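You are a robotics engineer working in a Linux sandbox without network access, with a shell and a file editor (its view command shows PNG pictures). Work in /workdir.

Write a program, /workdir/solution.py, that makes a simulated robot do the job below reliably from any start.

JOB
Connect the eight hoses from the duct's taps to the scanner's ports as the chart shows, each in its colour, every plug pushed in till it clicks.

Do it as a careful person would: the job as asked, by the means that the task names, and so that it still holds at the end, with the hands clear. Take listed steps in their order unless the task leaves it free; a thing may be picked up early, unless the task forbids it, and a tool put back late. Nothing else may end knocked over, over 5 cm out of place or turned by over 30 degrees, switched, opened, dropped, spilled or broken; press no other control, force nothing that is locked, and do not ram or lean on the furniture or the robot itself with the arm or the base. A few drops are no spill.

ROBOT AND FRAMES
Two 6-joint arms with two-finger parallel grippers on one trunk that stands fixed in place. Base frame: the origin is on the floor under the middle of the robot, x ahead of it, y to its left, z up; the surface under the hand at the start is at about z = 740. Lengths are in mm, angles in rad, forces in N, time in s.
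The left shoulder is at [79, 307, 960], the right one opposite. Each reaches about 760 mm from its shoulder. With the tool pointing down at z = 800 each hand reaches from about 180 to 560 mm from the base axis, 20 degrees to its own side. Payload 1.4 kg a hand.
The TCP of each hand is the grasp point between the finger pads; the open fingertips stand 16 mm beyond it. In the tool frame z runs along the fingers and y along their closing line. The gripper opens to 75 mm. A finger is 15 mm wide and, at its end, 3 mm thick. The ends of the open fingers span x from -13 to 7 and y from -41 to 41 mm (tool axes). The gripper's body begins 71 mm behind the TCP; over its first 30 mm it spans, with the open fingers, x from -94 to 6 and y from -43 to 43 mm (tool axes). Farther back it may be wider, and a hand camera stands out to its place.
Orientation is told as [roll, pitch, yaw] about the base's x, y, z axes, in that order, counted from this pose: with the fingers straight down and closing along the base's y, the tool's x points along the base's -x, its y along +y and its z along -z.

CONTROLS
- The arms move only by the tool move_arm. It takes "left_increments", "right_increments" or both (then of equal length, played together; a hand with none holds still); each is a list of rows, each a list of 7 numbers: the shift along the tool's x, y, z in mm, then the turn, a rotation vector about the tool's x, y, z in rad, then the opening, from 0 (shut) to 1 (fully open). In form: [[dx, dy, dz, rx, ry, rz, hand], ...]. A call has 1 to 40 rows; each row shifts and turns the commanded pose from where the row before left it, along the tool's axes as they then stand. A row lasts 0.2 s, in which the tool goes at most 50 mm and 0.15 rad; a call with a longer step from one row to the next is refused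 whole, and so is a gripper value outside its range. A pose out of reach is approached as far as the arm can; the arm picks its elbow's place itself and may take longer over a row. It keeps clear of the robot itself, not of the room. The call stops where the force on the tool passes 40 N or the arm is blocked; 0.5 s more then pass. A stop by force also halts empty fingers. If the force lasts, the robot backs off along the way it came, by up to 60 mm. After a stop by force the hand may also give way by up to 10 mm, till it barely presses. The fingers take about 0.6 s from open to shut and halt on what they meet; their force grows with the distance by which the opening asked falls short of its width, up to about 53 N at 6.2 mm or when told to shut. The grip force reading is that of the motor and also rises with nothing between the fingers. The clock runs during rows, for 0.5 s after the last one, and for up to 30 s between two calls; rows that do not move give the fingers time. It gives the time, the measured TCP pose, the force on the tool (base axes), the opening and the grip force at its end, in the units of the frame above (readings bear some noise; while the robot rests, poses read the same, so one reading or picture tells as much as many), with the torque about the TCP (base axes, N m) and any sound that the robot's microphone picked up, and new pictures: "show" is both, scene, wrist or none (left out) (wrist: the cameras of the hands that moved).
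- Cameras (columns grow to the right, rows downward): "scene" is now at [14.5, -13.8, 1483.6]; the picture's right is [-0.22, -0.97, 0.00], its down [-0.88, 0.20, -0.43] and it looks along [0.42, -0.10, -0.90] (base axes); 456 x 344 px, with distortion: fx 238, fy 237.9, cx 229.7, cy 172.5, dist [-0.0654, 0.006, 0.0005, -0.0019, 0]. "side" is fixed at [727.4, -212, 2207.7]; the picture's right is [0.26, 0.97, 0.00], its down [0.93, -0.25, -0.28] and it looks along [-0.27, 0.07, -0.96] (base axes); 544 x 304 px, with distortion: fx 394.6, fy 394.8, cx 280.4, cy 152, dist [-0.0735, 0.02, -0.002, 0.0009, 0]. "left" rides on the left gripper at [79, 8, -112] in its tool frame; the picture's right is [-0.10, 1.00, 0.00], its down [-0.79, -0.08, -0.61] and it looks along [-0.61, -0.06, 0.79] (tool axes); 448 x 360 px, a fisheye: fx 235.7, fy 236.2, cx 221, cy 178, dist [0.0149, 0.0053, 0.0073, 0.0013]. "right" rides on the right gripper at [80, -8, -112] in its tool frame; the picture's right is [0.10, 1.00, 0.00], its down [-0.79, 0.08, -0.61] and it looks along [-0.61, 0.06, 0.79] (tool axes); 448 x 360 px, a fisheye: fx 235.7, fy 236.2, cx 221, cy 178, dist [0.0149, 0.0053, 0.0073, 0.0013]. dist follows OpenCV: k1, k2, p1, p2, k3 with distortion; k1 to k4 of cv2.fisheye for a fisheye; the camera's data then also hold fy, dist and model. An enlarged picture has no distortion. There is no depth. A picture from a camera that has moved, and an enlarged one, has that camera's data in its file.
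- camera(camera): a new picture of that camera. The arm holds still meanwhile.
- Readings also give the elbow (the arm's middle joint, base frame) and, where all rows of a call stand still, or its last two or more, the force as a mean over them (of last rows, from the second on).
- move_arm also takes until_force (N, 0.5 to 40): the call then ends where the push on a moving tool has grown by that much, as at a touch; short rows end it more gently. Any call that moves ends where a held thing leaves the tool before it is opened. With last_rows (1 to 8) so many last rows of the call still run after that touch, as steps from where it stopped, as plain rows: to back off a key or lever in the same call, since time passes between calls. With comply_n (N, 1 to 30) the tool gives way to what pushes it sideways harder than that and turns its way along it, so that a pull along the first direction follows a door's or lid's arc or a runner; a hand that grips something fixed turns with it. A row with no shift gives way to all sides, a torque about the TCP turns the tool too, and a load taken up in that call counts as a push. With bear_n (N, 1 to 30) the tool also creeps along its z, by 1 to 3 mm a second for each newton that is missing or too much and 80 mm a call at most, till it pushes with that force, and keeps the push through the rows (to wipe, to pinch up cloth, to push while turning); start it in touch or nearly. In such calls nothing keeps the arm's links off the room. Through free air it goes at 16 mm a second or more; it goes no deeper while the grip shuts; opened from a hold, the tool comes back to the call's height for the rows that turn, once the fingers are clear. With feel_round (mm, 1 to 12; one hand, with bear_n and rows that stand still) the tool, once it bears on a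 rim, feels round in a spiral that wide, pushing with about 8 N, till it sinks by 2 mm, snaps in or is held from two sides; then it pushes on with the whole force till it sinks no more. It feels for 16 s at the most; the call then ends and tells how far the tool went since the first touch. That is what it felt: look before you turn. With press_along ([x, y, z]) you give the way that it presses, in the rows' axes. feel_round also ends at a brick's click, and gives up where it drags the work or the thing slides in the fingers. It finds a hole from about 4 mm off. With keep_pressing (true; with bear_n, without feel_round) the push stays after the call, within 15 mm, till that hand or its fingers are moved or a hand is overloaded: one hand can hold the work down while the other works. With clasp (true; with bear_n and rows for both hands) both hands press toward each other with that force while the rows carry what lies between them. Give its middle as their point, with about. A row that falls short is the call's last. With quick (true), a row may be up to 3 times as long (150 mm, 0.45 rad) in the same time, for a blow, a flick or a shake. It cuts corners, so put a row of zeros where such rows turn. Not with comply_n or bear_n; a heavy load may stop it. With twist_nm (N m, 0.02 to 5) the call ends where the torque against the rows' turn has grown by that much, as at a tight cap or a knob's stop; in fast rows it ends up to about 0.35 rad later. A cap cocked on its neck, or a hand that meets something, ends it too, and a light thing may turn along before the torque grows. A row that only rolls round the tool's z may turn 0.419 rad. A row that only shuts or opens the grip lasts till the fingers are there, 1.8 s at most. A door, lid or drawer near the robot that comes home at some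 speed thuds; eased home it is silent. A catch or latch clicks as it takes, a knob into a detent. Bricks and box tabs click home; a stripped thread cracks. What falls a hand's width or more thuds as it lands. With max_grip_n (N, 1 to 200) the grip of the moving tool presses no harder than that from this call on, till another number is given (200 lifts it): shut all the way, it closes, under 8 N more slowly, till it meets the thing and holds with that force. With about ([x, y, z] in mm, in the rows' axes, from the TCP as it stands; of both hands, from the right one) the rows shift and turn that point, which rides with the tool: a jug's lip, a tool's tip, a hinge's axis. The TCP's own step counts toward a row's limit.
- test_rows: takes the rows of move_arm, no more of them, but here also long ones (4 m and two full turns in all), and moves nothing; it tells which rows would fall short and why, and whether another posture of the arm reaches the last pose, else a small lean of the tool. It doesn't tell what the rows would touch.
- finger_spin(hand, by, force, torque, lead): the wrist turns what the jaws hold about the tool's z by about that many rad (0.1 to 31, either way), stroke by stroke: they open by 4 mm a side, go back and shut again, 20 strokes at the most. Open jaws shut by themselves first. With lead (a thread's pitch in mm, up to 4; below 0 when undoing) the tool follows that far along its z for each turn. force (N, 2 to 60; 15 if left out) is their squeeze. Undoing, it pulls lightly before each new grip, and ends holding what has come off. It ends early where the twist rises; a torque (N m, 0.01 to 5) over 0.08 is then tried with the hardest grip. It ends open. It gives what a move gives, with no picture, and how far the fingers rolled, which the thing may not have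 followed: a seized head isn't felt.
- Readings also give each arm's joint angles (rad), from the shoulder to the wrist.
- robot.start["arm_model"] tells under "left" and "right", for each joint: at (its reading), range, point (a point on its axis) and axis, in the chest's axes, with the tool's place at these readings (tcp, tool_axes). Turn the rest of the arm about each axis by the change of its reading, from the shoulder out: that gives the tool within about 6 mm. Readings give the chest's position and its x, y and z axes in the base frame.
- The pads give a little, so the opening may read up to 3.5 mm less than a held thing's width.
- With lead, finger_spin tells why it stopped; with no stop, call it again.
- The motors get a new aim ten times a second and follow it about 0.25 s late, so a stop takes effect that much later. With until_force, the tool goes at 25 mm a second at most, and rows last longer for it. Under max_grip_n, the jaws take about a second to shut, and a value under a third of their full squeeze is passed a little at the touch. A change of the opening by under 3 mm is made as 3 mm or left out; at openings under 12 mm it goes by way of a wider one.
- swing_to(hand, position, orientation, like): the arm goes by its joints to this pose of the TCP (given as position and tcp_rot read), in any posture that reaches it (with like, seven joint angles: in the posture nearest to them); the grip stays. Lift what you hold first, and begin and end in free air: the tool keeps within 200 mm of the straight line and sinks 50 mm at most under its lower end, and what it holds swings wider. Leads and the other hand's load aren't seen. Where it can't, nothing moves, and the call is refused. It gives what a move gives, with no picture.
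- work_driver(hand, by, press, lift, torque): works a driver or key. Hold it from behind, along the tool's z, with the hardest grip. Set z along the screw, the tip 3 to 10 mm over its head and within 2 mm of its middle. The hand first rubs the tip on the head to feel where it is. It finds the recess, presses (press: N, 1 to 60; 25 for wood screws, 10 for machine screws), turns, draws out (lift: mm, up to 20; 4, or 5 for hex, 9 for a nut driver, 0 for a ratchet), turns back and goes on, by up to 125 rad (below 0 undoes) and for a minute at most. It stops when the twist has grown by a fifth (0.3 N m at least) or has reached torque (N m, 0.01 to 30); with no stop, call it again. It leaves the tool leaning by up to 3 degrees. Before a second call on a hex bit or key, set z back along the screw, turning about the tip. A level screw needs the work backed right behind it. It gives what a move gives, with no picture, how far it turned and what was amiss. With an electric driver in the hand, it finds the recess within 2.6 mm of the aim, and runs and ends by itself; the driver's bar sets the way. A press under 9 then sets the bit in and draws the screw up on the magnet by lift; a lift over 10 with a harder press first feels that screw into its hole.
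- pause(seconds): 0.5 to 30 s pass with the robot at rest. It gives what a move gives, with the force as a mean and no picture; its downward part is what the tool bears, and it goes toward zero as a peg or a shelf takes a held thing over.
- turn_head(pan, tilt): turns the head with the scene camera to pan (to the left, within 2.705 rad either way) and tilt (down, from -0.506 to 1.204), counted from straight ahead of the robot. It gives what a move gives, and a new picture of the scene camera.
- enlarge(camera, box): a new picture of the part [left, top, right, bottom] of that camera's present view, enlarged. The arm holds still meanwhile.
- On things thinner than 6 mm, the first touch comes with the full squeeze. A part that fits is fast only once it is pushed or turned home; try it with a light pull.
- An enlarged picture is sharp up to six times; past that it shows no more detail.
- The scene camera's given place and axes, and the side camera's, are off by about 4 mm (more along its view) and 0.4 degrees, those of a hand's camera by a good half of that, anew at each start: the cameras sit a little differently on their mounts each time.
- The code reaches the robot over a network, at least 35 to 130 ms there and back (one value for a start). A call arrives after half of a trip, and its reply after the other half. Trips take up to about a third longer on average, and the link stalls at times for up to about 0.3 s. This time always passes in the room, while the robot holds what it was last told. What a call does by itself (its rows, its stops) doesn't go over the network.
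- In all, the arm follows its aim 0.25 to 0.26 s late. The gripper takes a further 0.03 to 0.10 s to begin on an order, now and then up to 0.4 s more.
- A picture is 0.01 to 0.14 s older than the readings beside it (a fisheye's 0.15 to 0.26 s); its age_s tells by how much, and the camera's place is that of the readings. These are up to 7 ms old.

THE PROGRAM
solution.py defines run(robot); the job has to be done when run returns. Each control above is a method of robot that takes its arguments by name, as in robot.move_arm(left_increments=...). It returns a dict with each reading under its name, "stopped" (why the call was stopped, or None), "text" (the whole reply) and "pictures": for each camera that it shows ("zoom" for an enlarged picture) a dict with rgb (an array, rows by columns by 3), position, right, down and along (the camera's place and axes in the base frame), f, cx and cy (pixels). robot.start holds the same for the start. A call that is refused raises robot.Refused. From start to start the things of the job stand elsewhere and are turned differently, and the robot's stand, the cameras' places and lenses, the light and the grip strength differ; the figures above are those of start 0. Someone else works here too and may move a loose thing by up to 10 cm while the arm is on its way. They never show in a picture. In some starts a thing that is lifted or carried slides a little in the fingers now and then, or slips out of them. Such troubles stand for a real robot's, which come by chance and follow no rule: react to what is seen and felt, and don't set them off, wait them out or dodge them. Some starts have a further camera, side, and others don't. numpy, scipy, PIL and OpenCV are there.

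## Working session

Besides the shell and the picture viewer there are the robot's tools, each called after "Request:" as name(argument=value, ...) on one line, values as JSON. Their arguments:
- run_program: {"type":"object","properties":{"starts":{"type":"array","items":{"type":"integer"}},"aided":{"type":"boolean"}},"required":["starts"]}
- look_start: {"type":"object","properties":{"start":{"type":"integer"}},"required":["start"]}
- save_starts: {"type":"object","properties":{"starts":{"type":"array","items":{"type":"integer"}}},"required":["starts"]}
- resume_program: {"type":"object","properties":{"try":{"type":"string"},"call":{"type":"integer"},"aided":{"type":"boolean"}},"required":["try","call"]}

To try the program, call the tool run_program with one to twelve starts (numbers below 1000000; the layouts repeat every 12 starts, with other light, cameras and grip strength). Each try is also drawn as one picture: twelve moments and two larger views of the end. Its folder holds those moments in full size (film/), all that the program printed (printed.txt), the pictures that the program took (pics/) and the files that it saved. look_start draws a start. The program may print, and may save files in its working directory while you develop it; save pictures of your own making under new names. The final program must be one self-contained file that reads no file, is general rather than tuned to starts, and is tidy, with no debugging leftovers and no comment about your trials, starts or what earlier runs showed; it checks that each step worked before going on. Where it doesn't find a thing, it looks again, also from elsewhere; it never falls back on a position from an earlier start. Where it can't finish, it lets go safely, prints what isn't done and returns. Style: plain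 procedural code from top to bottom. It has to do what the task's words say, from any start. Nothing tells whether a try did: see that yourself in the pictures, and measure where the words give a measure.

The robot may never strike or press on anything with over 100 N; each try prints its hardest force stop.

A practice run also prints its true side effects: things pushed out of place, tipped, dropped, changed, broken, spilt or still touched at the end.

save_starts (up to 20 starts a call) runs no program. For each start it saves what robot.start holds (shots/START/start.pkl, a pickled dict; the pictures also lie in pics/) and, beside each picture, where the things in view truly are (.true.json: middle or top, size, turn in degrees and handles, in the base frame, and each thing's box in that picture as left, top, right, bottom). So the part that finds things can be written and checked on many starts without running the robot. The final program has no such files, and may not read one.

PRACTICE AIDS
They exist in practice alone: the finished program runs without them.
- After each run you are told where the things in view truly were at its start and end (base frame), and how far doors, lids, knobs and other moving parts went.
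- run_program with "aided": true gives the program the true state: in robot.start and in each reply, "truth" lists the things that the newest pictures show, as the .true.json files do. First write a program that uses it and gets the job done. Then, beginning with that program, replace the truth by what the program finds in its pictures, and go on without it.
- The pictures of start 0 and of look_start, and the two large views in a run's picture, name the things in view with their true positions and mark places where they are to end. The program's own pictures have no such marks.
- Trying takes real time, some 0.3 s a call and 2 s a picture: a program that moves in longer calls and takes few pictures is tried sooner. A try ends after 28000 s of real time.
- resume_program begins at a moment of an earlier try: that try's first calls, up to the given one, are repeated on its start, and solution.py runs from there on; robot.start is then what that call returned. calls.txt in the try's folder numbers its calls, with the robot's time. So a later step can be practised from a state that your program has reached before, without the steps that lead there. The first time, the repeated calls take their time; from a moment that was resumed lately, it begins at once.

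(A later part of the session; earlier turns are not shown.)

```bash
cd /workdir; python3 dev/sum.py runs/037_start* | cut -c1-400; grep -n -B8 -A3 "LOST" runs/037_start16/out.txt | head -70 | cut -c1-200
```

```text
## runs/037_start16
13 D2: Slllh Hhhh f0.72/0.23 D+ 2+ D@28 2@28
79 C5: Slllh Hhhhhh f0.56/0.72 C+ 5+ C@28 5@28
153 B1: Slllh Hhhh f0.69/0.31 B+ 1+ B@28 1@28
221 A3: Slllh Hhhhhh f0.84/0.79 A+ 3+ A@28 3@28
293 E7: Slllh Hhhhhhh f1.06/0.3h Hhhh LOST(348) !348[the fingers did not close on the plug]
350 E7:h Hhhhh Hhhhhhhh f1.09/0.37h Hhhhhhhhh Hhhhhhh f1.32/0.27h Hhhhh f2.27/0.32h Hhhhhh Hhhhhhhhh Hhhhhh LOST(492) !492[the fingers did not close on the plug]
494 E7:h Hhhhhhhhh Hhhhhhhhh Hhhhhhhhh Hhhhh LOST(566) !566[the fingers did not close on the plug]
568 E7:h Hhhhhhh LOST(584) !584[the fingers did not close on the plug]
586 E7:h Hhhhhhhhh Hhhhhhh LOST(621) !621[the fingers did not close on the plug] (624 left the tool)
## runs/037_start8
13 D2: Slllh Hhhhhh f0.66/0.98 D+ 2+ D@28~~~~ 2@32s
97 C5: Slllh Hhhhhhhhh Hhhhh f0.84/1.23h Hhhhh f0.77/0.83 C+ 5+ C@28~~~~ 5@32s
221 B1: Slllh Hhhhhhhhh Hhhh f0.45/0.32 B+ 1- 1+ B@28~~~~ (337 force) 1@38s
339 A3: Slllh Hhhhhh f0.63/0.82 A+ 3+ A@28~~~~ (423 force) 3@32s
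425 E7: Slllh Hhhhh f1.43/0.63h Hhhhhh f1.04/0.61h Hhhhhhhhh Hhhhhhhhh Hhhhhhh LOST(539) !539[the fingers did not close on the plug]
541 E7:h Hhhhhhhhh Hhhh LOST(569) !569[the fingers did not close on the plug]
571 E7:h Hhhhhh LOST(585) !585[the fingers did not close on the plug]
587 E7:h Hhhhhhh Hhhhhhh LOST(619) !619[the fingers did not close on the plug]
621 E7:h Hhhhhh f1.1/0.62h Hhhhhhhhh Hhhhhhhhh Hhhhhh LOST(692) !692[the fingers did not close on the plug] (695 blocked) (696 left the tool)
252- 334  499.4 held l [ 369.   97. 1040.] pin 13.2 y -0.0 dep 14.2 th 60.7 side -0.9 roll 28 mis 0.06 q 0.88 w 12.6
253- 335  499.4 held r [ 431.  -96. 1048.] pin 6.5 y -0.2 dep 11.2 th 54.9 side 0.6 roll -4 mis 0.06 q 0.88 w 15.1
254- 335  499.4 faults [np.float64(1.06), np.float64(0.3)]
255- 341  513.0 hanging l [391. -24. 989.] pin 19.5 y 30.5 dep 138.0 th 55.4 side -8.9 roll -20 mis 0.14 q 0.00 w 74.9
256- 341  513.0   hangs at [ 22.  24. -11.] 0 68
257- 343  515.7 hanging l [397. -24. 986.] pin 11.9 y 6.7 dep 74.0 th 40.4 side 6.6 roll 17 mis 0.04 q 0.00 w 74.9
258- 345  518.1 hanging l [395.  -5. 984.] pin 6.4 y 6.0 dep 16.2 th 60.1 side -0.9 roll 9 mis 0.02 q 0.84 w 74.9
259- 347  520.3 hanging l [391.   1. 982.] pin 8.7 y -1.9 dep 5.5 th 37.4 side -17.4 roll -1 mis 0.15 q 0.58 w 74.9
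260: 348  522.5 LOST left 0.0
261- 348  522.5 TROUBLE the fingers did not close on the plug
262- 350  525.2 ====== ('E', '7', 'blue')
263- 350  525.2 checkpoint
--
327- 477  709.9 hanging l [ 424.  -23. 1024.] pin 8.5 y 0.2 dep 18.8 th 59.4 side -1.1 roll -28 mis 0.03 q 0.85 w 74.5
328- 481  716.8 hanging l [413. -20. 965.] pin 42.5 y 53.9 dep 169.9 th 49.1 side -6.6 roll -16 mis 0.12 q 0.00 w 74.5
329- 481  716.8   hangs at [ 44.  27. -35.] 0 38
330- 483  720.1 hanging l [418. -10. 973.] pin 1.7 y 10.3 dep 68.9 th 42.5 side -2.1 roll -27 mis 0.03 q 0.00 w 74.5
331- 485  722.3 hanging l [415.  -7. 975.] pin 5.0 y 1.0 dep 30.4 th 56.1 side -0.4 roll -28 mis 0.02 q 0.82 w 74.5
332- 487  724.5 hanging l [426. -16. 977.] pin 9.3 y -2.0 dep 27.4 th 50.9 side -0.3 roll 29 mis 0.04 q 0.84 w 74.5
333- 489  726.9 hanging l [432. -22. 978.] pin 11.9 y -1.0 dep 18.2 th 55.8 side -0.0 roll 28 mis 0.04 q 0.84 w 74.5
334- 491  729.1 hanging l [428. -19. 975.] pin 8.9 y -0.5 dep 5.7 th 62.5 side 0.7 roll 30 mis 0.04 q 0.91 w 74.5
335: 492  731.8 LOST left 28.4
336- 492  731.8 TROUBLE the fingers did not close on the plug
337- 494  734.5 ====== ('E', '7', 'blue')
338- 494  734.5 checkpoint
--
364- 545  799.0 hanging l [452. -39. 992.] pin 8.0 y 0.7 dep 18.9 th 59.5 side 0.4 roll -23 mis 0.04 q 0.88 w 74.5
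365- 547  801.1 hanging l [461. -44. 993.] pin 7.3 y 1.4 dep 23.4 th 57.7 side 0.9 roll -23 mis 0.04 q 0.84 w 74.5
366- 557  815.9 hanging l [ 395.   10. 1003.] pin 70.1 y 59.6 dep 138.0 th 48.0 side -12.5 roll 6 mis 0.14 q 0.00 w 74.5
367- 557  815.9   hangs at [26. 58.  3.] 45 38
368- 559  819.4 hanging l [ 405.   10. 1008.] pin 7.0 y 4.1 dep 78.2 th 42.3 side -3.3 roll 30 mis 0.04 q 0.00 w 74.5
369- 561  821.6 hanging l [ 400.   18. 1010.] pin 6.7 y 1.5 dep 26.1 th 56.1 side 1.1 roll 24 mis 0.07 q 0.84 w 74.5
370- 563  823.8 hanging l [ 406.   12. 1012.] pin 6.9 y -2.2 dep 22.4 th 53.9 side -0.1 roll 22 mis 0.03 q 0.86 w 74.5
371- 565  826.2 hanging l [ 404.    8. 1014.] pin 7.6 y -3.7 dep 11.2 th 59.7 side -0.2 roll 20 mis 0.02 q 0.83 w 74.5
372: 566  828.8 LOST left 30.2
373- 566  828.8 TROUBLE the fingers did not close on the plug
374- 568  831.4 ====== ('E', '7', 'blue')
375- 568  831.4 checkpoint
376- 571  835.9 hanging l [424.  -2. 977.] pin 37.1 y 67.3 dep 128.4 th 47.6 side 6.7 roll -26 mis 0.10 q 0.00 w 74.9
377- 571  835.9   hangs at [ 55.  45. -23.] 0 68
378- 573  838.9 hanging l [414.   8. 979.] pin 3.8 y -6.2 dep 57.3 th 42.7 side 19.5 roll 17 mis 0.13 q 0.00 w 74.9
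379- 575  841.7 hanging l [410.  -6. 978.] pin 8.1 y -9.3 dep 44.5 th 56.5 side -14.9 roll 6 mis 0.04 q 0.85 w 74.9
380- 577  844.7 hanging l [418. -15. 978.] pin 9.9 y 4.7 dep 23.5 th 54.9 side -1.6 roll 0 mis 0.07 q 0.84 w 74.9
381- 579  846.9 hanging l [434. -20. 980.] pin 8.5 y 12.2 dep 22.5 th 55.7 side 1.1 roll 0 mis 0.06 q 0.87 w 74.9
382- 581  849.1 hanging l [446. -31. 986.] pin 8.2 y 7.5 dep 27.9 th 54.5 side 0.7 roll -12 mis 0.07 q 0.87 w 74.9
383- 583  851.3 hanging l [448. -33. 984.] pin 10.3 y 0.8 dep 13.6 th 61.3 side -2.6 roll -17 mis 0.06 q 0.86 w 74.9
384: 584  853.8 LOST left 28.1
385- 584  853.8 TROUBLE the fingers did not close on the plug
386- 586  857.0 ====== ('E', '7', 'blue')
387- 586  857.0 checkpoint
--
397- 608  885.6 hanging l [ 399.    2. 1008.] pin 3.0 y 50.5 dep 117.2 th 48.1 side 6.1 roll -24 mis 0.11 q 0.00 w 74.5
398- 608  885.6   hangs at [30. 50.  8.] 45 68
399- 610  888.5 hanging l [ 397.    8. 1009.] pin 5.6 y -2.1 dep 64.0 th 42.1 side 0.1 roll -18 mis 0.03 q 0.00 w 74.5
400- 612  891.0 hanging l [ 393.   31. 1008.] pin 4.2 y 4.4 dep 10.6 th 46.3 side 10.9 roll -3 mis 0.08 q 0.58 w 74.5
401- 614  893.8 hanging l [ 396.   27. 1009.] pin 9.4 y -0.7 dep 16.3 th 68.4 side -4.7 roll 22 mis 0.08 q 0.63 w 74.5
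402- 616  896.5 hanging l [ 397.   23. 1007.] pin 8.6 y 0.9 dep 15.2 th 57.7 side -2.9 roll -3 mis 0.05 q 0.86 w 74.5
403- 618  898.7 hanging l [ 401.   18. 1009.] pin 8.7 y 1.4 dep 17.8 th 55.9 side -1.3 roll -10 mis 0.04 q 0.88 w 74.5
404- 620  900.9 hanging l [ 408.   20. 1009.] pin 9.1 y 5.3 dep 11.3 th 58.9 side 0.9 roll -14 mis 0.03 q 0.84 w 74.5
405: 621  903.5 LOST left 30.2
406- 621  903.5 TROUBLE the fingers did not close on the plug
407- 624  906.5   !! move_arm ['stopped in row 15 (left hand): the held thing left the tool; the commanded pose is now the measured one']
408- 624  910.1   move l [ 190.  560. 1020.] err [ 135.7 -353.6   18.4] [  1.  -46.  -81.1] sag [  5   6 -26  18  -9 -14] F [0.3, -0.4, 0.1]
```

```bash
cd /workdir && ls && ls dev src runs | head -120 && wc -l src/*.py
```

```text
dev
montage.py
pics
runs
shots
solution.py
src
start0
tmp
dev:
base0.py
build.py
drive0.py
e1.py
e10.py
e11.py
e12.py
e13.py
e14.py
e15.py
e16.py
e17.py
e18.py
e19.py
e2.py
e20.py
e21.py
e22.py
e23.py
e24.py
e25.py
e3.py
e4.py
e5.py
e6.py
e7.py
e8.py
e9.py
ed.py
hang.py
lag.py
mk.sh
mot0.py
o1.py
o10.py
o11.py
o12.py
o13.py
o14.py
o15.py
o16.py
o2.py
o3.py
o4.py
o5.py
o6.py
o7.py
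o8.py
o9.py
off.py
rig.npy
show.sh
src_v1
sum.py
t1.py
t10.py
t11.py
t12.py
t2.py
t3.py
t4.py
t5.py
t6.py
t7.py
t8.py
t9.py

runs:
002_start9
003_start0
004_start0
005_start0
006_start12
006_start13
006_start14
006_start15
006_start16
006_start17
006_start18
006_start19
006_start20
006_start21
006_start22
006_start23
007_start0
008_start0
008_start5
009_start0
010_start0
011_start0
012_start0
012_start3
012_start7
013_start24
013_start25
013_start26
013_start27
013_start28
013_start29
013_start30
013_start31
013_start32
013_start33
013_start34
013_start35
014_start2
016_start0
017_start0
018_start0
019_start0
020_start0
021_start0
022_start0
023_start0
024_start0
024_start3
024_start8
025_start0
026_start3
   66 src/dev.py
  134 src/p1_geom.py
  280 src/p2_motion.py
  142 src/p3_rig.py
  195 src/p4_plugs.py
   72 src/p5_plates.py
  159 src/p6_grips.py
  282 src/p7_table.py
  265 src/p8_insert.py
   84 src/p9_main.py
 1679 total
```

```bash
cd /workdir && cat src/p1_geom.py src/p2_motion.py
```

```text
"""Connects the eight test hoses from the duct's taps to the scanner's ports.

The head camera finds the rig and reads the chart. One hand picks a hose up by a plug, the other
takes the plug that hangs down, and each hand aims its plug by its own camera and pushes it home.
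Lengths are in mm, angles in rad unless a name or comment says degrees.
"""
import itertools

import cv2
import numpy as np
from scipy.optimize import linear_sum_assignment
from scipy.spatial.transform import Rotation

SIDE = {"left": 1, "right": -1}
OTHER = {"left": "right", "right": "left"}
UP = np.array([0.0, 0.0, 1.0])
TABLE = 740.0

# The rig, in its own frame: origin on the table under the middle of the port row, x toward the duct.
PORTS = {str(i + 1): np.array([0.0, 147.0 - 42 * i, 40.0]) for i in range(8)}
TAPS = {name: np.array([168.0, y, 108.0])
        for name, y in zip("ABCDEFGH", (175, 135, 95, 55, -55, -95, -135, -175))}
HOLES = {**PORTS, **TAPS}
# The flat tops that hold the holes: the holes' names and the bounds in x and y.
PLATES = {"scanner": ("12345678", (-42, 16, -171, 171)),
          "red": ("ABCD", (138.5, 178, 39, 191)),
          "blue": ("EFGH", (138.5, 178, -191, -39))}


# ---------------------------------------------------------------- geometry

def unit(v):
    v = np.asarray(v, float)
    return v / np.linalg.norm(v)


def turn(vector):
    """Rotation matrix of a rotation vector."""
    return cv2.Rodrigues(np.asarray(vector, float))[0]


def turn_vector(matrix):
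    return Rotation.from_matrix(matrix).as_rotvec()


def turn_onto(a, b):
    """The smallest rotation that takes direction a to direction b."""
    axis = np.cross(a, b)
    return turn(axis / max(np.linalg.norm(axis), 1e-9) * np.arctan2(np.linalg.norm(axis), np.dot(a, b)))


def angle_between(a, b):
    """In degrees."""
    return np.degrees(np.arctan2(np.linalg.norm(np.cross(a, b)), np.dot(a, b)))


def level(degrees):
    """The horizontal direction with this bearing."""
    return np.array([np.cos(np.radians(degrees)), np.sin(np.radians(degrees)), 0.0])


def tool_axes(heading, tilt):
    """Tool axes with the fingers leaning by tilt toward heading (degrees); the camera is on the other side."""
    return turn(UP * np.radians(heading)) @ turn([0, -np.radians(tilt), 0]) @ np.diag([-1.0, 1.0, -1.0])


def camera_axes(pic):
    return np.array([pic["right"], pic["down"], pic["along"]], float).T


def project(pic, points):
    """Pixels at which a picture shows these points."""
    c = (np.asarray(points, float) - np.asarray(pic["position"], float)) @ camera_axes(pic)
    k = pic.get("dist")
    if pic.get("model") == "fisheye":
        r = np.maximum(np.hypot(c[..., 0], c[..., 1]), 1e-9)
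        t = np.arctan2(r, c[..., 2])
        scale = t * (1 + k[0] * t**2 + k[1] * t**4 + k[2] * t**6 + k[3] * t**8) / r
        x, y = c[..., 0] * scale, c[..., 1] * scale
    else:
        depth = np.maximum(c[..., 2], 1e-3)
        x, y = c[..., 0] / depth, c[..., 1] / depth
        if k is not None:
            r2 = np.minimum(x * x + y * y, 3.0)
            radial = 1 + k[0] * r2 + k[1] * r2**2 + k[4] * r2**3
            x, y = (x * radial + 2 * k[2] * x * y + k[3] * (r2 + 2 * x * x),
                    y * radial + 2 * k[3] * x * y + k[2] * (r2 + 2 * y * y))
    return np.stack([pic["f"] * x + pic["cx"], pic.get("fy", pic["f"]) * y + pic["cy"]], -1)


def sight_line(pic, pixel):
    """Direction in which an enlarged (undistorted) picture looks at this pixel."""
    x, y = (pixel[0] - pic["cx"]) / pic["f"], (pixel[1] - pic["cy"]) / pic.get("fy", pic["f"])
    return unit(camera_axes(pic) @ [x, y, 1.0])


def sample(image, pixels):
    """The image's values at these pixels (rows by columns by 2); zero outside."""
    pixels = np.clip(pixels, -9999, 9999).astype(np.float32)
    return cv2.remap(image.astype(np.float32), pixels[..., 0], pixels[..., 1], cv2.INTER_LINEAR)


def grid(bounds, step, z):
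    """Points of a level plane; rows run along x and columns along y."""
    x, y = np.meshgrid(np.arange(bounds[0], bounds[1] + step / 2, step),
                       np.arange(bounds[2], bounds[3] + step / 2, step), indexing="ij")
    return np.stack([x, y, np.full_like(x, z, dtype=float)], -1)


def placed(frame, points):
    """Points given in a frame (origin, axes), in the base frame."""
    return frame[0] + np.asarray(points, float) @ frame[1].T


def solve(residuals, x, scale, pull, rounds=10):
    """Gauss-Newton from x. Residuals well over scale count for little; pull draws x toward zero."""
    for _ in range(rounds):
        here = residuals(x)
        slopes = np.array([(residuals(x + d) - here) / 0.02 for d in np.eye(len(x)) * 0.02])
        weighted = slopes / (1 + (here / scale)**2) / len(here)
        step = np.linalg.solve(weighted @ slopes.T + pull**2 * np.eye(len(x)), weighted @ here + pull**2 * x)
        x = x - step / max(abs(step).max(), 1)
        if abs(step).max() < 0.01:
            break
    return x


def blur(image, sigma):
    return cv2.GaussianBlur(image, (0, 0), sigma)


def disc(diameter):
    return cv2.getStructuringElement(cv2.MORPH_ELLIPSE, (diameter, diameter))


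# ---------------------------------------------------------------- the arms

# Joints, in this order: bearing, shoulder, elbow bend, wrist pitch, wrist yaw, roll.
LOW = np.array([-2.5, -1.53, 0.15, -1.53, -1.53, -2.05])
HIGH = np.array([2.5, 2.05, 2.81, 1.53, 1.53, 2.05])
UPPER_ARM, FOREARM, WRIST_LINK, WRIST_TO_TCP = 263.9, 252.1, 74.0, np.array([44.0, 0.0, 166.3])
STIFFNESS = np.array([80.0, 80.0, 80.0, 10.0, 10.0, 10.0])          # N m per rad
FRICTION = np.array([0.0045, 0.009, 0.008, 0.010, 0.006, 0.006])    # lead at which a joint starts to move

LINK = {}     # the robot and its newest readings
STATE = {}    # what the program has commanded and found out


class Trouble(Exception):
    """A step has failed."""


def call(control, **arguments):
    reply = getattr(LINK["robot"], control)(**arguments)
    dev_call(control, arguments, reply)  # DEV
    if "left_position" in reply:
        LINK["readings"] = reply
    return reply


def reading(hand, name):
    return LINK["readings"][f"{hand}_{name}"]


def pose(hand):
    """The measured place and axes of the tool."""
    axes = Rotation.from_euler("xyz", reading(hand, "tcp_rot")).as_matrix() @ np.diag([-1.0, 1.0, -1.0])
    return np.array(reading(hand, "position"), float), axes


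def arm_base(hand):
    return np.array([60.0, 300.0 * SIDE[hand], 960.0])


def arm_pose(hand, q):
    """The tool's place and axes at these joint angles."""
    ahead = level(np.degrees(q[0]))
    pitch = q[1] + q[2] + q[3] + 0.24
    upper, fore, link, normal = (np.sin(a) * ahead + np.cos(a) * UP
                                 for a in (q[1], q[1] + q[2], pitch, pitch - np.pi / 2))
    z = np.cos(q[4]) * link + np.sin(q[4]) * np.array([-ahead[1], ahead[0], 0.0])
    x = -turn(-z * q[5]) @ normal
    axes = np.column_stack([x, np.cross(z, x), z])
    wrist = arm_base(hand) + 20 * ahead + UPPER_ARM * upper + FOREARM * fore + WRIST_LINK * link
    return wrist + axes @ WRIST_TO_TCP, axes


def arm_joints(hand, position, axes):
    """The joint angles for a tool pose; out of reach, the elbow comes out straight."""
    wrist = position - axes @ WRIST_TO_TCP - arm_base(hand)
    bearing = np.arctan2(wrist[1], wrist[0])
    ahead = level(np.degrees(bearing))
    z = axes[:, 2]
    pitch = np.arctan2(z @ ahead, z[2]) % (2 * np.pi)
    out, high = wrist @ ahead - 20 - WRIST_LINK * np.sin(pitch), wrist[2] - WRIST_LINK * np.cos(pitch)
    bend = np.arccos(np.clip((out**2 + high**2 - UPPER_ARM**2 - FOREARM**2) / (2 * UPPER_ARM * FOREARM), -1, 1))
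    shoulder = np.arctan2(out, high) - np.arctan2(FOREARM * np.sin(bend), UPPER_ARM + FOREARM * np.cos(bend))
    normal = np.sin(pitch) * UP - np.cos(pitch) * ahead
    yaw = np.arcsin(np.clip(z[1] * ahead[0] - z[0] * ahead[1], -1, 1))
    roll = np.arctan2(-normal @ axes[:, 1], -normal @ axes[:, 0])
    return np.array([bearing, shoulder, bend, pitch - shoulder - bend - 0.24, yaw, roll])


def joints(hand):
    return arm_joints(hand, *pose(hand))


def slack(hand, position, axes):
    """How far the nearest joint is from its limit in this pose; below zero it is out of reach."""
    q = arm_joints(hand, position, axes)
    return min((q - LOW).min(), (HIGH - q).min())


def jacobian(hand, q, point):
    """How a point that rides with the tool moves, in mm per rad of each joint (3 by 6)."""
    position, axes = arm_pose(hand, q)
    local = axes.T @ (point - position)
    return np.column_stack([(placed(arm_pose(hand, q + d), local) - point) / 1e-4 for d in np.eye(6) * 1e-4])


def play(aims, **options):
    """Leads the commanded joints of one or both hands through lists of aims, one row each if they are near."""
    poses = {hand: [arm_pose(hand, STATE["aim"][hand])] for hand in aims}
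    for k in range(len(next(iter(aims.values())))):
        before = {hand: aims[hand][k - 1] if k else STATE["aim"][hand] for hand in aims}
        parts = 1
        for hand in aims:
            (p0, r0), (p1, r1) = poses[hand][-1], arm_pose(hand, aims[hand][k])
            size = max(np.linalg.norm(p1 - p0) / 42, np.linalg.norm(turn_vector(r0.T @ r1)) / 0.13)
            parts = max(parts, int(np.ceil(size / (3 if options.get("quick") else 1))))
        for hand in aims:
            poses[hand] += [arm_pose(hand, q) for q in np.linspace(before[hand], aims[hand][k], parts + 1)[1:]]
    rows = {hand: [[*map(float, r0.T @ (p1 - p0)), *map(float, turn_vector(r0.T @ r1)), STATE["opening"][hand]]
                   for (p0, r0), (p1, r1) in zip(poses[hand], poses[hand][1:])] for hand in aims}
    for first in range(0, len(next(iter(rows.values()))), 40):
        reply = call("move_arm", **{f"{hand}_increments": rows[hand][first:first + 40] for hand in aims}, **options)
        if reply["stopped"]:
            break
    if reply["stopped"]:
        STATE["aim"] = {hand: joints(hand) for hand in SIDE}
    else:
        STATE["aim"].update({hand: aims[hand][-1] for hand in aims})
    return reply


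def move(goals, speed=170.0, **options):
    """Moves hands straight to their goals (place, axes), each joint's command leading by its friction and sag."""
    if min(slack(hand, *goal) for hand, goal in goals.items()) < 0:
        raise Trouble("a place is out of reach")
    starts = {hand: pose(hand) for hand in goals}
    turns = {hand: turn_vector(starts[hand][1].T @ goals[hand][1]) for hand in goals}
    length = max(max(np.linalg.norm(goals[hand][0] - starts[hand][0]), 300 * np.linalg.norm(turns[hand]))
                 for hand in goals)
    shares = np.linspace(0, 1, int(length / (0.2 * speed)) + 2)
    aims, begins, ways = {}, {}, {}
    for hand, (position, axes) in starts.items():
        path = np.array([arm_joints(hand, position + s * (goals[hand][0] - position), axes @ turn(s * turns[hand]))
                         for s in shares])
        if (path[1:] < LOW).any() or (path[1:] > HIGH).any() or abs(np.diff(path, axis=0)).max() > 0.5:
            path = np.linspace(path[0], path[-1], len(shares))
        way = np.clip(np.diff(path, axis=0) / 0.001, -1, 1)
        aims[hand] = list(np.clip(path[1:] + STATE["sag"][hand] + way * FRICTION, LOW, HIGH))
        aims[hand] += aims[hand][-1:] * 2
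        begins[hand], ways[hand] = path[0], way[-1]
    reply = play(aims, **options)
    for hand in goals:
        if not reply["stopped"]:
            note_sag(hand, begins[hand], ways[hand])
        dev_move(hand, goals[hand])  # DEV
    return reply


def note_sag(hand, before, way):
    """Learns from a move by how much the joints rest off their command, friction aside."""
    q = joints(hand)
    lag = STATE["aim"][hand] - q
    sag = STATE["sag"][hand]
    moved = (abs(q - before) > 0.003) & (abs(way) == 1)
    sag = np.where(moved, sag + 0.7 * (lag - way * FRICTION - sag), np.clip(sag, lag - FRICTION, lag + FRICTION))
    STATE["sag"][hand] = np.clip(sag, -0.03, 0.03)


def grip(hand, opening):
    """Sets the fingers' opening (mm) and returns the width that they come to."""
    STATE["opening"][hand] = opening / 75
    play({hand: [STATE["aim"][hand]]})
    return reading(hand, "grip_width")


def arm_bearing(hand, position):
    """The bearing (degrees) of a place from the arm's base."""
    away = position - arm_base(hand)
    return np.degrees(np.arctan2(away[1], away[0]))


def in_line(hand, position, tilt, roll=0.0):
    """A pose in which the tool leans away from the arm's base by tilt and is rolled clockwise by roll (degrees)."""
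    position = np.array(position, float)
    return position, tool_axes(arm_bearing(hand, position), tilt) @ turn(UP * np.radians(roll))


def rise(hand, height):
    """The pose straight above the present one, as near to this height as the arm reaches."""
    position, axes = pose(hand)
    lifts = [lift for lift in np.arange(height - position[2], 0, -10) if slack(hand, position + UP * lift, axes) > 0.05]
    return position + UP * max(lifts, default=0.0), axes


def park(*hands):
    """Takes hands up and out to their sides, out of the head camera's view, and gives them a known command."""
    homes = {hand: in_line(hand, (190, 560 * SIDE[hand], 1020), 15) for hand in hands}
    homes = {hand: home for hand, home in homes.items() if np.linalg.norm(home[0] - pose(hand)[0]) > 20}
    lifts = {hand: rise(hand, 1010) for hand in homes if pose(hand)[0][2] < 980}
    for goals in (lifts, homes):
        if goals:
            move(goals, 220)
    for hand, (position, axes) in homes.items():
        angles = Rotation.from_matrix(axes @ np.diag([-1.0, 1.0, -1.0])).as_euler("xyz")
        call("swing_to", hand=hand, position=position.tolist(), orientation=angles.tolist())
        STATE["aim"][hand] = arm_joints(hand, position, axes)
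        STATE["sag"][hand] = np.zeros(6)
        log("  parked", hand, np.round(1000 * (STATE["aim"][hand] - joints(hand))))  # DEV


# ---------------------------------------------------------------- taking pictures

def turn_head(pan, tilt):
    STATE["head"] = call("turn_head", pan=float(pan), tilt=float(tilt))["pictures"]["scene"]
    return balanced("scene", STATE["head"])


def balanced(camera, pic):
    """A picture without its camera's colour cast and mounting error."""
    shift = pose(camera)[1] @ STATE["mount error"][camera] if camera in SIDE else 0.0
    return {**pic, "rgb": pic["rgb"] * STATE["gains"][camera], "position": np.array(pic["position"], float) + shift}


def hand_camera(hand):
    """The hand camera's data where the hand now is, without a picture."""
    position, axes = pose(hand)
    lens, place, mount = STATE["mount"][hand]
    right, down, along = (axes @ mount).T
    return {**lens, "position": position + axes @ (place + STATE["mount error"][hand]),
            "right": right, "down": down, "along": along}


def close_up(camera, points, margin=0.0):
    """An enlarged picture that holds these points with a margin (mm) round them."""
    view = STATE["head"] if camera == "scene" else hand_camera(camera)
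    full = np.array(view["rgb"].shape[1::-1], float)
    shape = full / full[0] if camera == "scene" else np.ones(2)
    points = np.reshape(points, (-1, 1, 3)) + margin * np.r_[camera_axes(view).T[:2], -camera_axes(view).T[:2]]
    pixels = np.clip(project(view, points.reshape(-1, 3)), 0, full)
    size = shape * min(max(full[0] / 6, *(np.ptp(pixels, axis=0) / shape)), (full / shape).min())
    corner = np.clip((pixels.min(0) + pixels.max(0) - size) / 2, 0, full - size)
    reply = call("enlarge", camera=camera, box=[int(v) for v in (*corner, *(corner + size))])
    return balanced(camera, reply["pictures"]["zoom"])


def note_cast(camera, pic):
    """Takes the light parts of a picture, which are mostly table, for grey."""
    pixels = pic["rgb"].reshape(-1, 3).astype(np.float32)
    light = pixels[(pixels.sum(1) >= np.percentile(pixels.sum(1), 50)) & (pixels.max(1) < 250)]
    grey = np.median(light / light.mean(1, keepdims=True), axis=0) if len(light) > 100 else np.ones(3)
    STATE["gains"][camera] = STATE["gains"][camera] / np.clip(grey, 0.8, 1.2).astype(np.float32)


def calibrate(hand):
    """Finds where a hand's camera truly sits from its view of the open fingertips against the table."""
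    tool, tip = pose(hand), np.array([5.0, 39.5, 16.0])
    pic = close_up(hand, placed(tool, [tip, tip * (1, -1, 1)]), 19)
    note_cast(hand, pic)
    wedge = np.ones((70, 70), np.float32)
    cv2.fillPoly(wedge, [np.array([[45, 15], [53, 17], [62, 57], [61, 70], [3, 70], [39, 18]])], 0)
    window = tip + grid((-15, 15, -15, 15), 0.2, 0)[..., :2] @ [[-0.82, 0, -0.57], [0, -1, 0]] + (-4, 2, -3)
    across, sums = [], []
    for side in ((1, 1, 1), (1, -1, 1)):
        bright = sample(pic["rgb"].max(axis=2), project(pic, placed(tool, window * side)))
        dark = np.percentile(bright[bright > 0], 12)
        cell, score = peak(cv2.matchTemplate(np.clip(bright, dark, 1.5 * dark + 20), blur(wedge, 1.5),
                                             cv2.TM_CCOEFF_NORMED))
        if score < 0.6:
            return False
        seen = placed(tool, sample(window, (cell[::-1] + (45, 15))[None, None])[0, 0] * side)
        ray = tool[1].T @ unit(seen - pic["position"])
        across.append(np.eye(3) - np.outer(ray, ray))
        sums.append(across[-1] @ (tip * side))
    error = np.linalg.solve(sum(across), sum(sums)) - STATE["mount"][hand][1]
    log("mount", hand, error, STATE["gains"][hand])  # DEV
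    if np.linalg.norm(error) < 10:
        STATE["mount error"][hand] = error
    return np.linalg.norm(error) < 10


def begin(robot):
    """Takes the robot over and calibrates its cameras."""
    LINK.update(robot=robot, readings=robot.start)
    STATE.update({"aim": {}, "sag": {}, "opening": {}, "mount": {}, "mount error": {}, "held": {},
                  "gains": {camera: np.ones(3, np.float32) for camera in ("scene", *SIDE)},
                  "hole offset": {hand: 8 * UP for hand in SIDE}, "done": [], "failed at": []})
    note_cast("scene", robot.start["pictures"]["scene"])
    for hand in SIDE:
        position, axes = pose(hand)
        pic = robot.start["pictures"][hand]
        STATE["aim"][hand] = joints(hand)
        STATE["sag"][hand] = np.zeros(6)
        STATE["opening"][hand] = 1.0
        STATE["mount"][hand] = (pic, axes.T @ (pic["position"] - position), axes.T @ camera_axes(pic))
        STATE["mount error"][hand] = np.zeros(3)
    hands = list(SIDE)
    for x, y in ((340, 430), (300, 480), (380, 400)):
        if hands:
            move({hand: in_line(hand, (x, y * SIDE[hand], 950), 0) for hand in hands})
        hands = [hand for hand in hands if not calibrate(hand)]
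```

```bash
cd /workdir && cat src/p6_grips.py
```

```text
# ---------------------------------------------------------------- holding plugs

# In the tool's frame: the camera's line of sight to the fingertips, the way a held pin points, and where
# the middle of a plug comes to sit when it is taken from the table or in the air.
SIGHT = unit([-79.0, 0.0, 112.0])
PIN_WAY = unit([np.sin(np.radians(54)), 0.0, np.cos(np.radians(54))])
TABLE_GRIP = 7.0 * PIN_WAY + 11.8 * SIGHT
AIR_GRIP = 8.0 * PIN_WAY + 11.0 * SIGHT
STEEP_WAY, STEEP_GRIP = unit([np.sin(np.radians(26)), 0.0, np.cos(np.radians(26))]), np.array([-1.5, 0.0, 11.0])
HANDOVER_HEIGHT = 1000.0


def held_plug(hand):
    """The held plug's frame in the base frame."""
    tool, held = pose(hand), STATE["held"][hand]
    return placed(tool, held[0]), tool[1] @ held[1]


def note_held(hand, plug):
    position, axes = pose(hand)
    STATE["held"][hand] = axes.T @ (plug[0] - position), axes.T @ plug[1]


def grips(hand):
    """Whether the shut fingers have anything between them, if only the hose."""
    return STATE["opening"][hand] == 0 and reading(hand, "grip_width") > 0.8


def holds(hand):
    """Whether a plug is still between the fingers."""
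    if hand in STATE["held"] and not 11.0 < reading(hand, "grip_width") < 17.0:
        log("LOST", hand, reading(hand, "grip_width"))  # DEV
        del STATE["held"][hand]
    return hand in STATE["held"]


def carry(goals, speed=170.0):
    """Moves hands and checks that they get there with what they hold."""
    holding = [hand for hand in SIDE if holds(hand)]
    if move(goals, speed)["stopped"]:
        raise Trouble("an arm was held up")
    if not all([holds(hand) for hand in holding]):
        raise Trouble("a plug slipped out")


def inspect(hand, colour, pic=None):
    """Measures how the plug sits in the fingers; with a picture given, the last measure is kept to if it fits."""
    plug, quality = held_plug(hand), 0.0
    if pic is not None:
        plug, quality = refine_plug(pic, plug, [1, 1, 1, 2, 1.5, 1.5])
        log("  track", hand, quality)  # DEV
    if quality < 0.55:
        pic = close_up(hand, placed(held_plug(hand), [TIP, -0.8 * TIP]), 8)
        plug = held_plug(hand)
        guesses = [(plug[0] + plug[1][:, 0] * shift, plug[1]) for shift in range(-9, 10, 3)]
        plug, misfit = fit_plug(coloured(pic, colour, plug[0]), guesses, [4, 4, 0.1, 0.1, 0.1, 1])
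        plug, quality = sharpened(pic, plug, (-7, -3.5, 0, 3.5, 7), (-12, 0, 12))
        dev_plug("held", hand, pic, plug, misfit, quality)  # DEV
        if misfit > 0.4:
            raise Trouble("the plug does not show between the fingers")
    note_held(hand, plug)


def grip_fault(hand):
    """How far the grip is from one that can push the plug home; up to 1 will do."""
    middle, axes = STATE["held"][hand]
    pin = axes[:, 0]
    lean = np.degrees(np.arctan2(pin[0], pin[2]))
    past_tips = (middle - (5, 0, 16)) @ pin
    return max(abs(lean - 53) / 10, abs(pin[1]) / 0.15, abs(past_tips + 6) / 5, abs(middle @ SIGHT - 9) / 7.5)


def close_on(hand, colour, plug):
    """Shuts the fingers on a plug, which they centre and straighten, and checks the hold."""
    note_held(hand, plug)
    middle, axes = STATE["held"][hand]
    STATE["held"][hand] = middle * (1, 0, 1), turn_onto(axes[:, 0], axes[:, 0] * (1, 0, 1)) @ axes
    grip(hand, 0)
    if not holds(hand):
        raise Trouble("the fingers did not close on the plug")


def taking_pose(hand, plug, heading, lean_back=0.0):
    """The tool pose that takes a hanging plug from the hand's own side; leaning back (degrees) clears the hose."""
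    pin = turn([0, np.radians(lean_back), 0]) @ PIN_WAY
    axes = plug_axes(plug[1][:, 0], level(-heading * SIDE[hand])) @ plug_axes(pin, SIGHT).T
    return plug[0] - axes @ AIR_GRIP, axes


def showing_pose(hand, twist):
    """The pose in which a hand, rolled on its side, lets the hose hang down beside it, twisted by so many degrees."""
    axes = tool_axes(-72 * SIDE[hand], 82) @ turn(UP * np.radians(90 * SIDE[hand]))
    return np.array([460.0, 20.0 * SIDE[hand], HANDOVER_HEIGHT + 240]), axes @ turn(-PIN_WAY * np.radians(twist * SIDE[hand]))


def hanging_place(hand, tool):
    """About where the free plug hangs under a hand in this pose."""
    hose = -tool[1] @ STATE["held"][hand][1][:, 0]
    return tool[0] + 95 * unit(hose * (1, 1, 0)) - 240 * UP


def find_hanging(hand, colour, expected, reach):
    pic = close_up(hand, expected, 0.75 * reach + 28)
    found = hanging_plugs(coloured(pic, colour, expected), expected, reach)
    if not found:
        return None
    plug, misfit = min(found, key=lambda fit: fit[1] + np.linalg.norm(fit[0][0] - expected) / 2000)
    quality = 0  # DEV
    if reach < 30:
        plug, quality = sharpened(pic, plug, leans=(-8, 8))
    dev_plug("hanging", hand, pic, plug, misfit, quality)  # DEV
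    return plug


def spot_hanging(hand, colour, twist, heading):
    """Has the other hand show its hose, and finds the free plug from a distance."""
    tool = showing_pose(OTHER[hand], twist)
    expected = hanging_place(OTHER[hand], tool)
    STATE["opening"][hand] = 1.0
    for shift in (0 * UP, -50 * UP, 70 * UP):
        position, axes = taking_pose(hand, (expected + shift, plug_axes(-UP, level(0))), heading)
        carry({OTHER[hand]: tool, hand: (position - 140 * axes @ SIGHT, axes)})
        call("pause", seconds=1.5)
        plug = find_hanging(hand, colour, expected, 130)
        if plug is not None:
            log("  hangs at", (plug[0] - expected).round(), twist, heading)  # DEV
            return plug[0], plug_axes(-UP, level(0))
    raise Trouble("the hanging plug is not in view")


def close_in(hand, colour, plug, heading):
    """Brings the open fingers round a hanging plug and returns its frame; None if the hose keeps it away from them."""
    for standoff, lean_back in ((60, 1), (24, 1), (0, 1), (0, 3), (0, 4.5), (0, 6), (0, 6)):
        position, axes = taking_pose(hand, plug, heading, lean_back)
        if not reaches(hand, position, axes, 0.02):
            return None
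        carry({hand: (position - standoff * axes @ SIGHT, axes)}, 100)
        plug = (standoff < 30 and find_hanging(hand, colour, plug[0], 25)) or find_hanging(hand, colour, plug[0], 70)
        if plug is None:
            return None
        off = pose(hand)[1].T @ (plug[0] - pose(hand)[0]) - AIR_GRIP
        if not standoff and abs(off @ PIN_WAY) < 2.6 and -6 < off @ SIGHT < 3.5 and abs(off[1]) < 7:
            return plug
        if not standoff and off @ SIGHT > 24:
            return None
    return None


def take_hanging(hand, colour):
    """Takes the plug that hangs under the other hand; if the hose's bend is in the way, it is twisted or met from elsewhere."""
    for twist, heading in ((0, 68), (45, 68), (0, 38), (45, 38)):
        plug = close_in(hand, colour, spot_hanging(hand, colour, twist, heading), heading)
        if plug is not None:
            close_on(hand, colour, plug)
            return inspect(hand, colour)
        position, axes = pose(hand)
        carry({hand: (position - 80 * unit(axes @ SIGHT * (1, 1, 0)), axes)})
    raise Trouble("the hanging plug does not come between the fingers")
```

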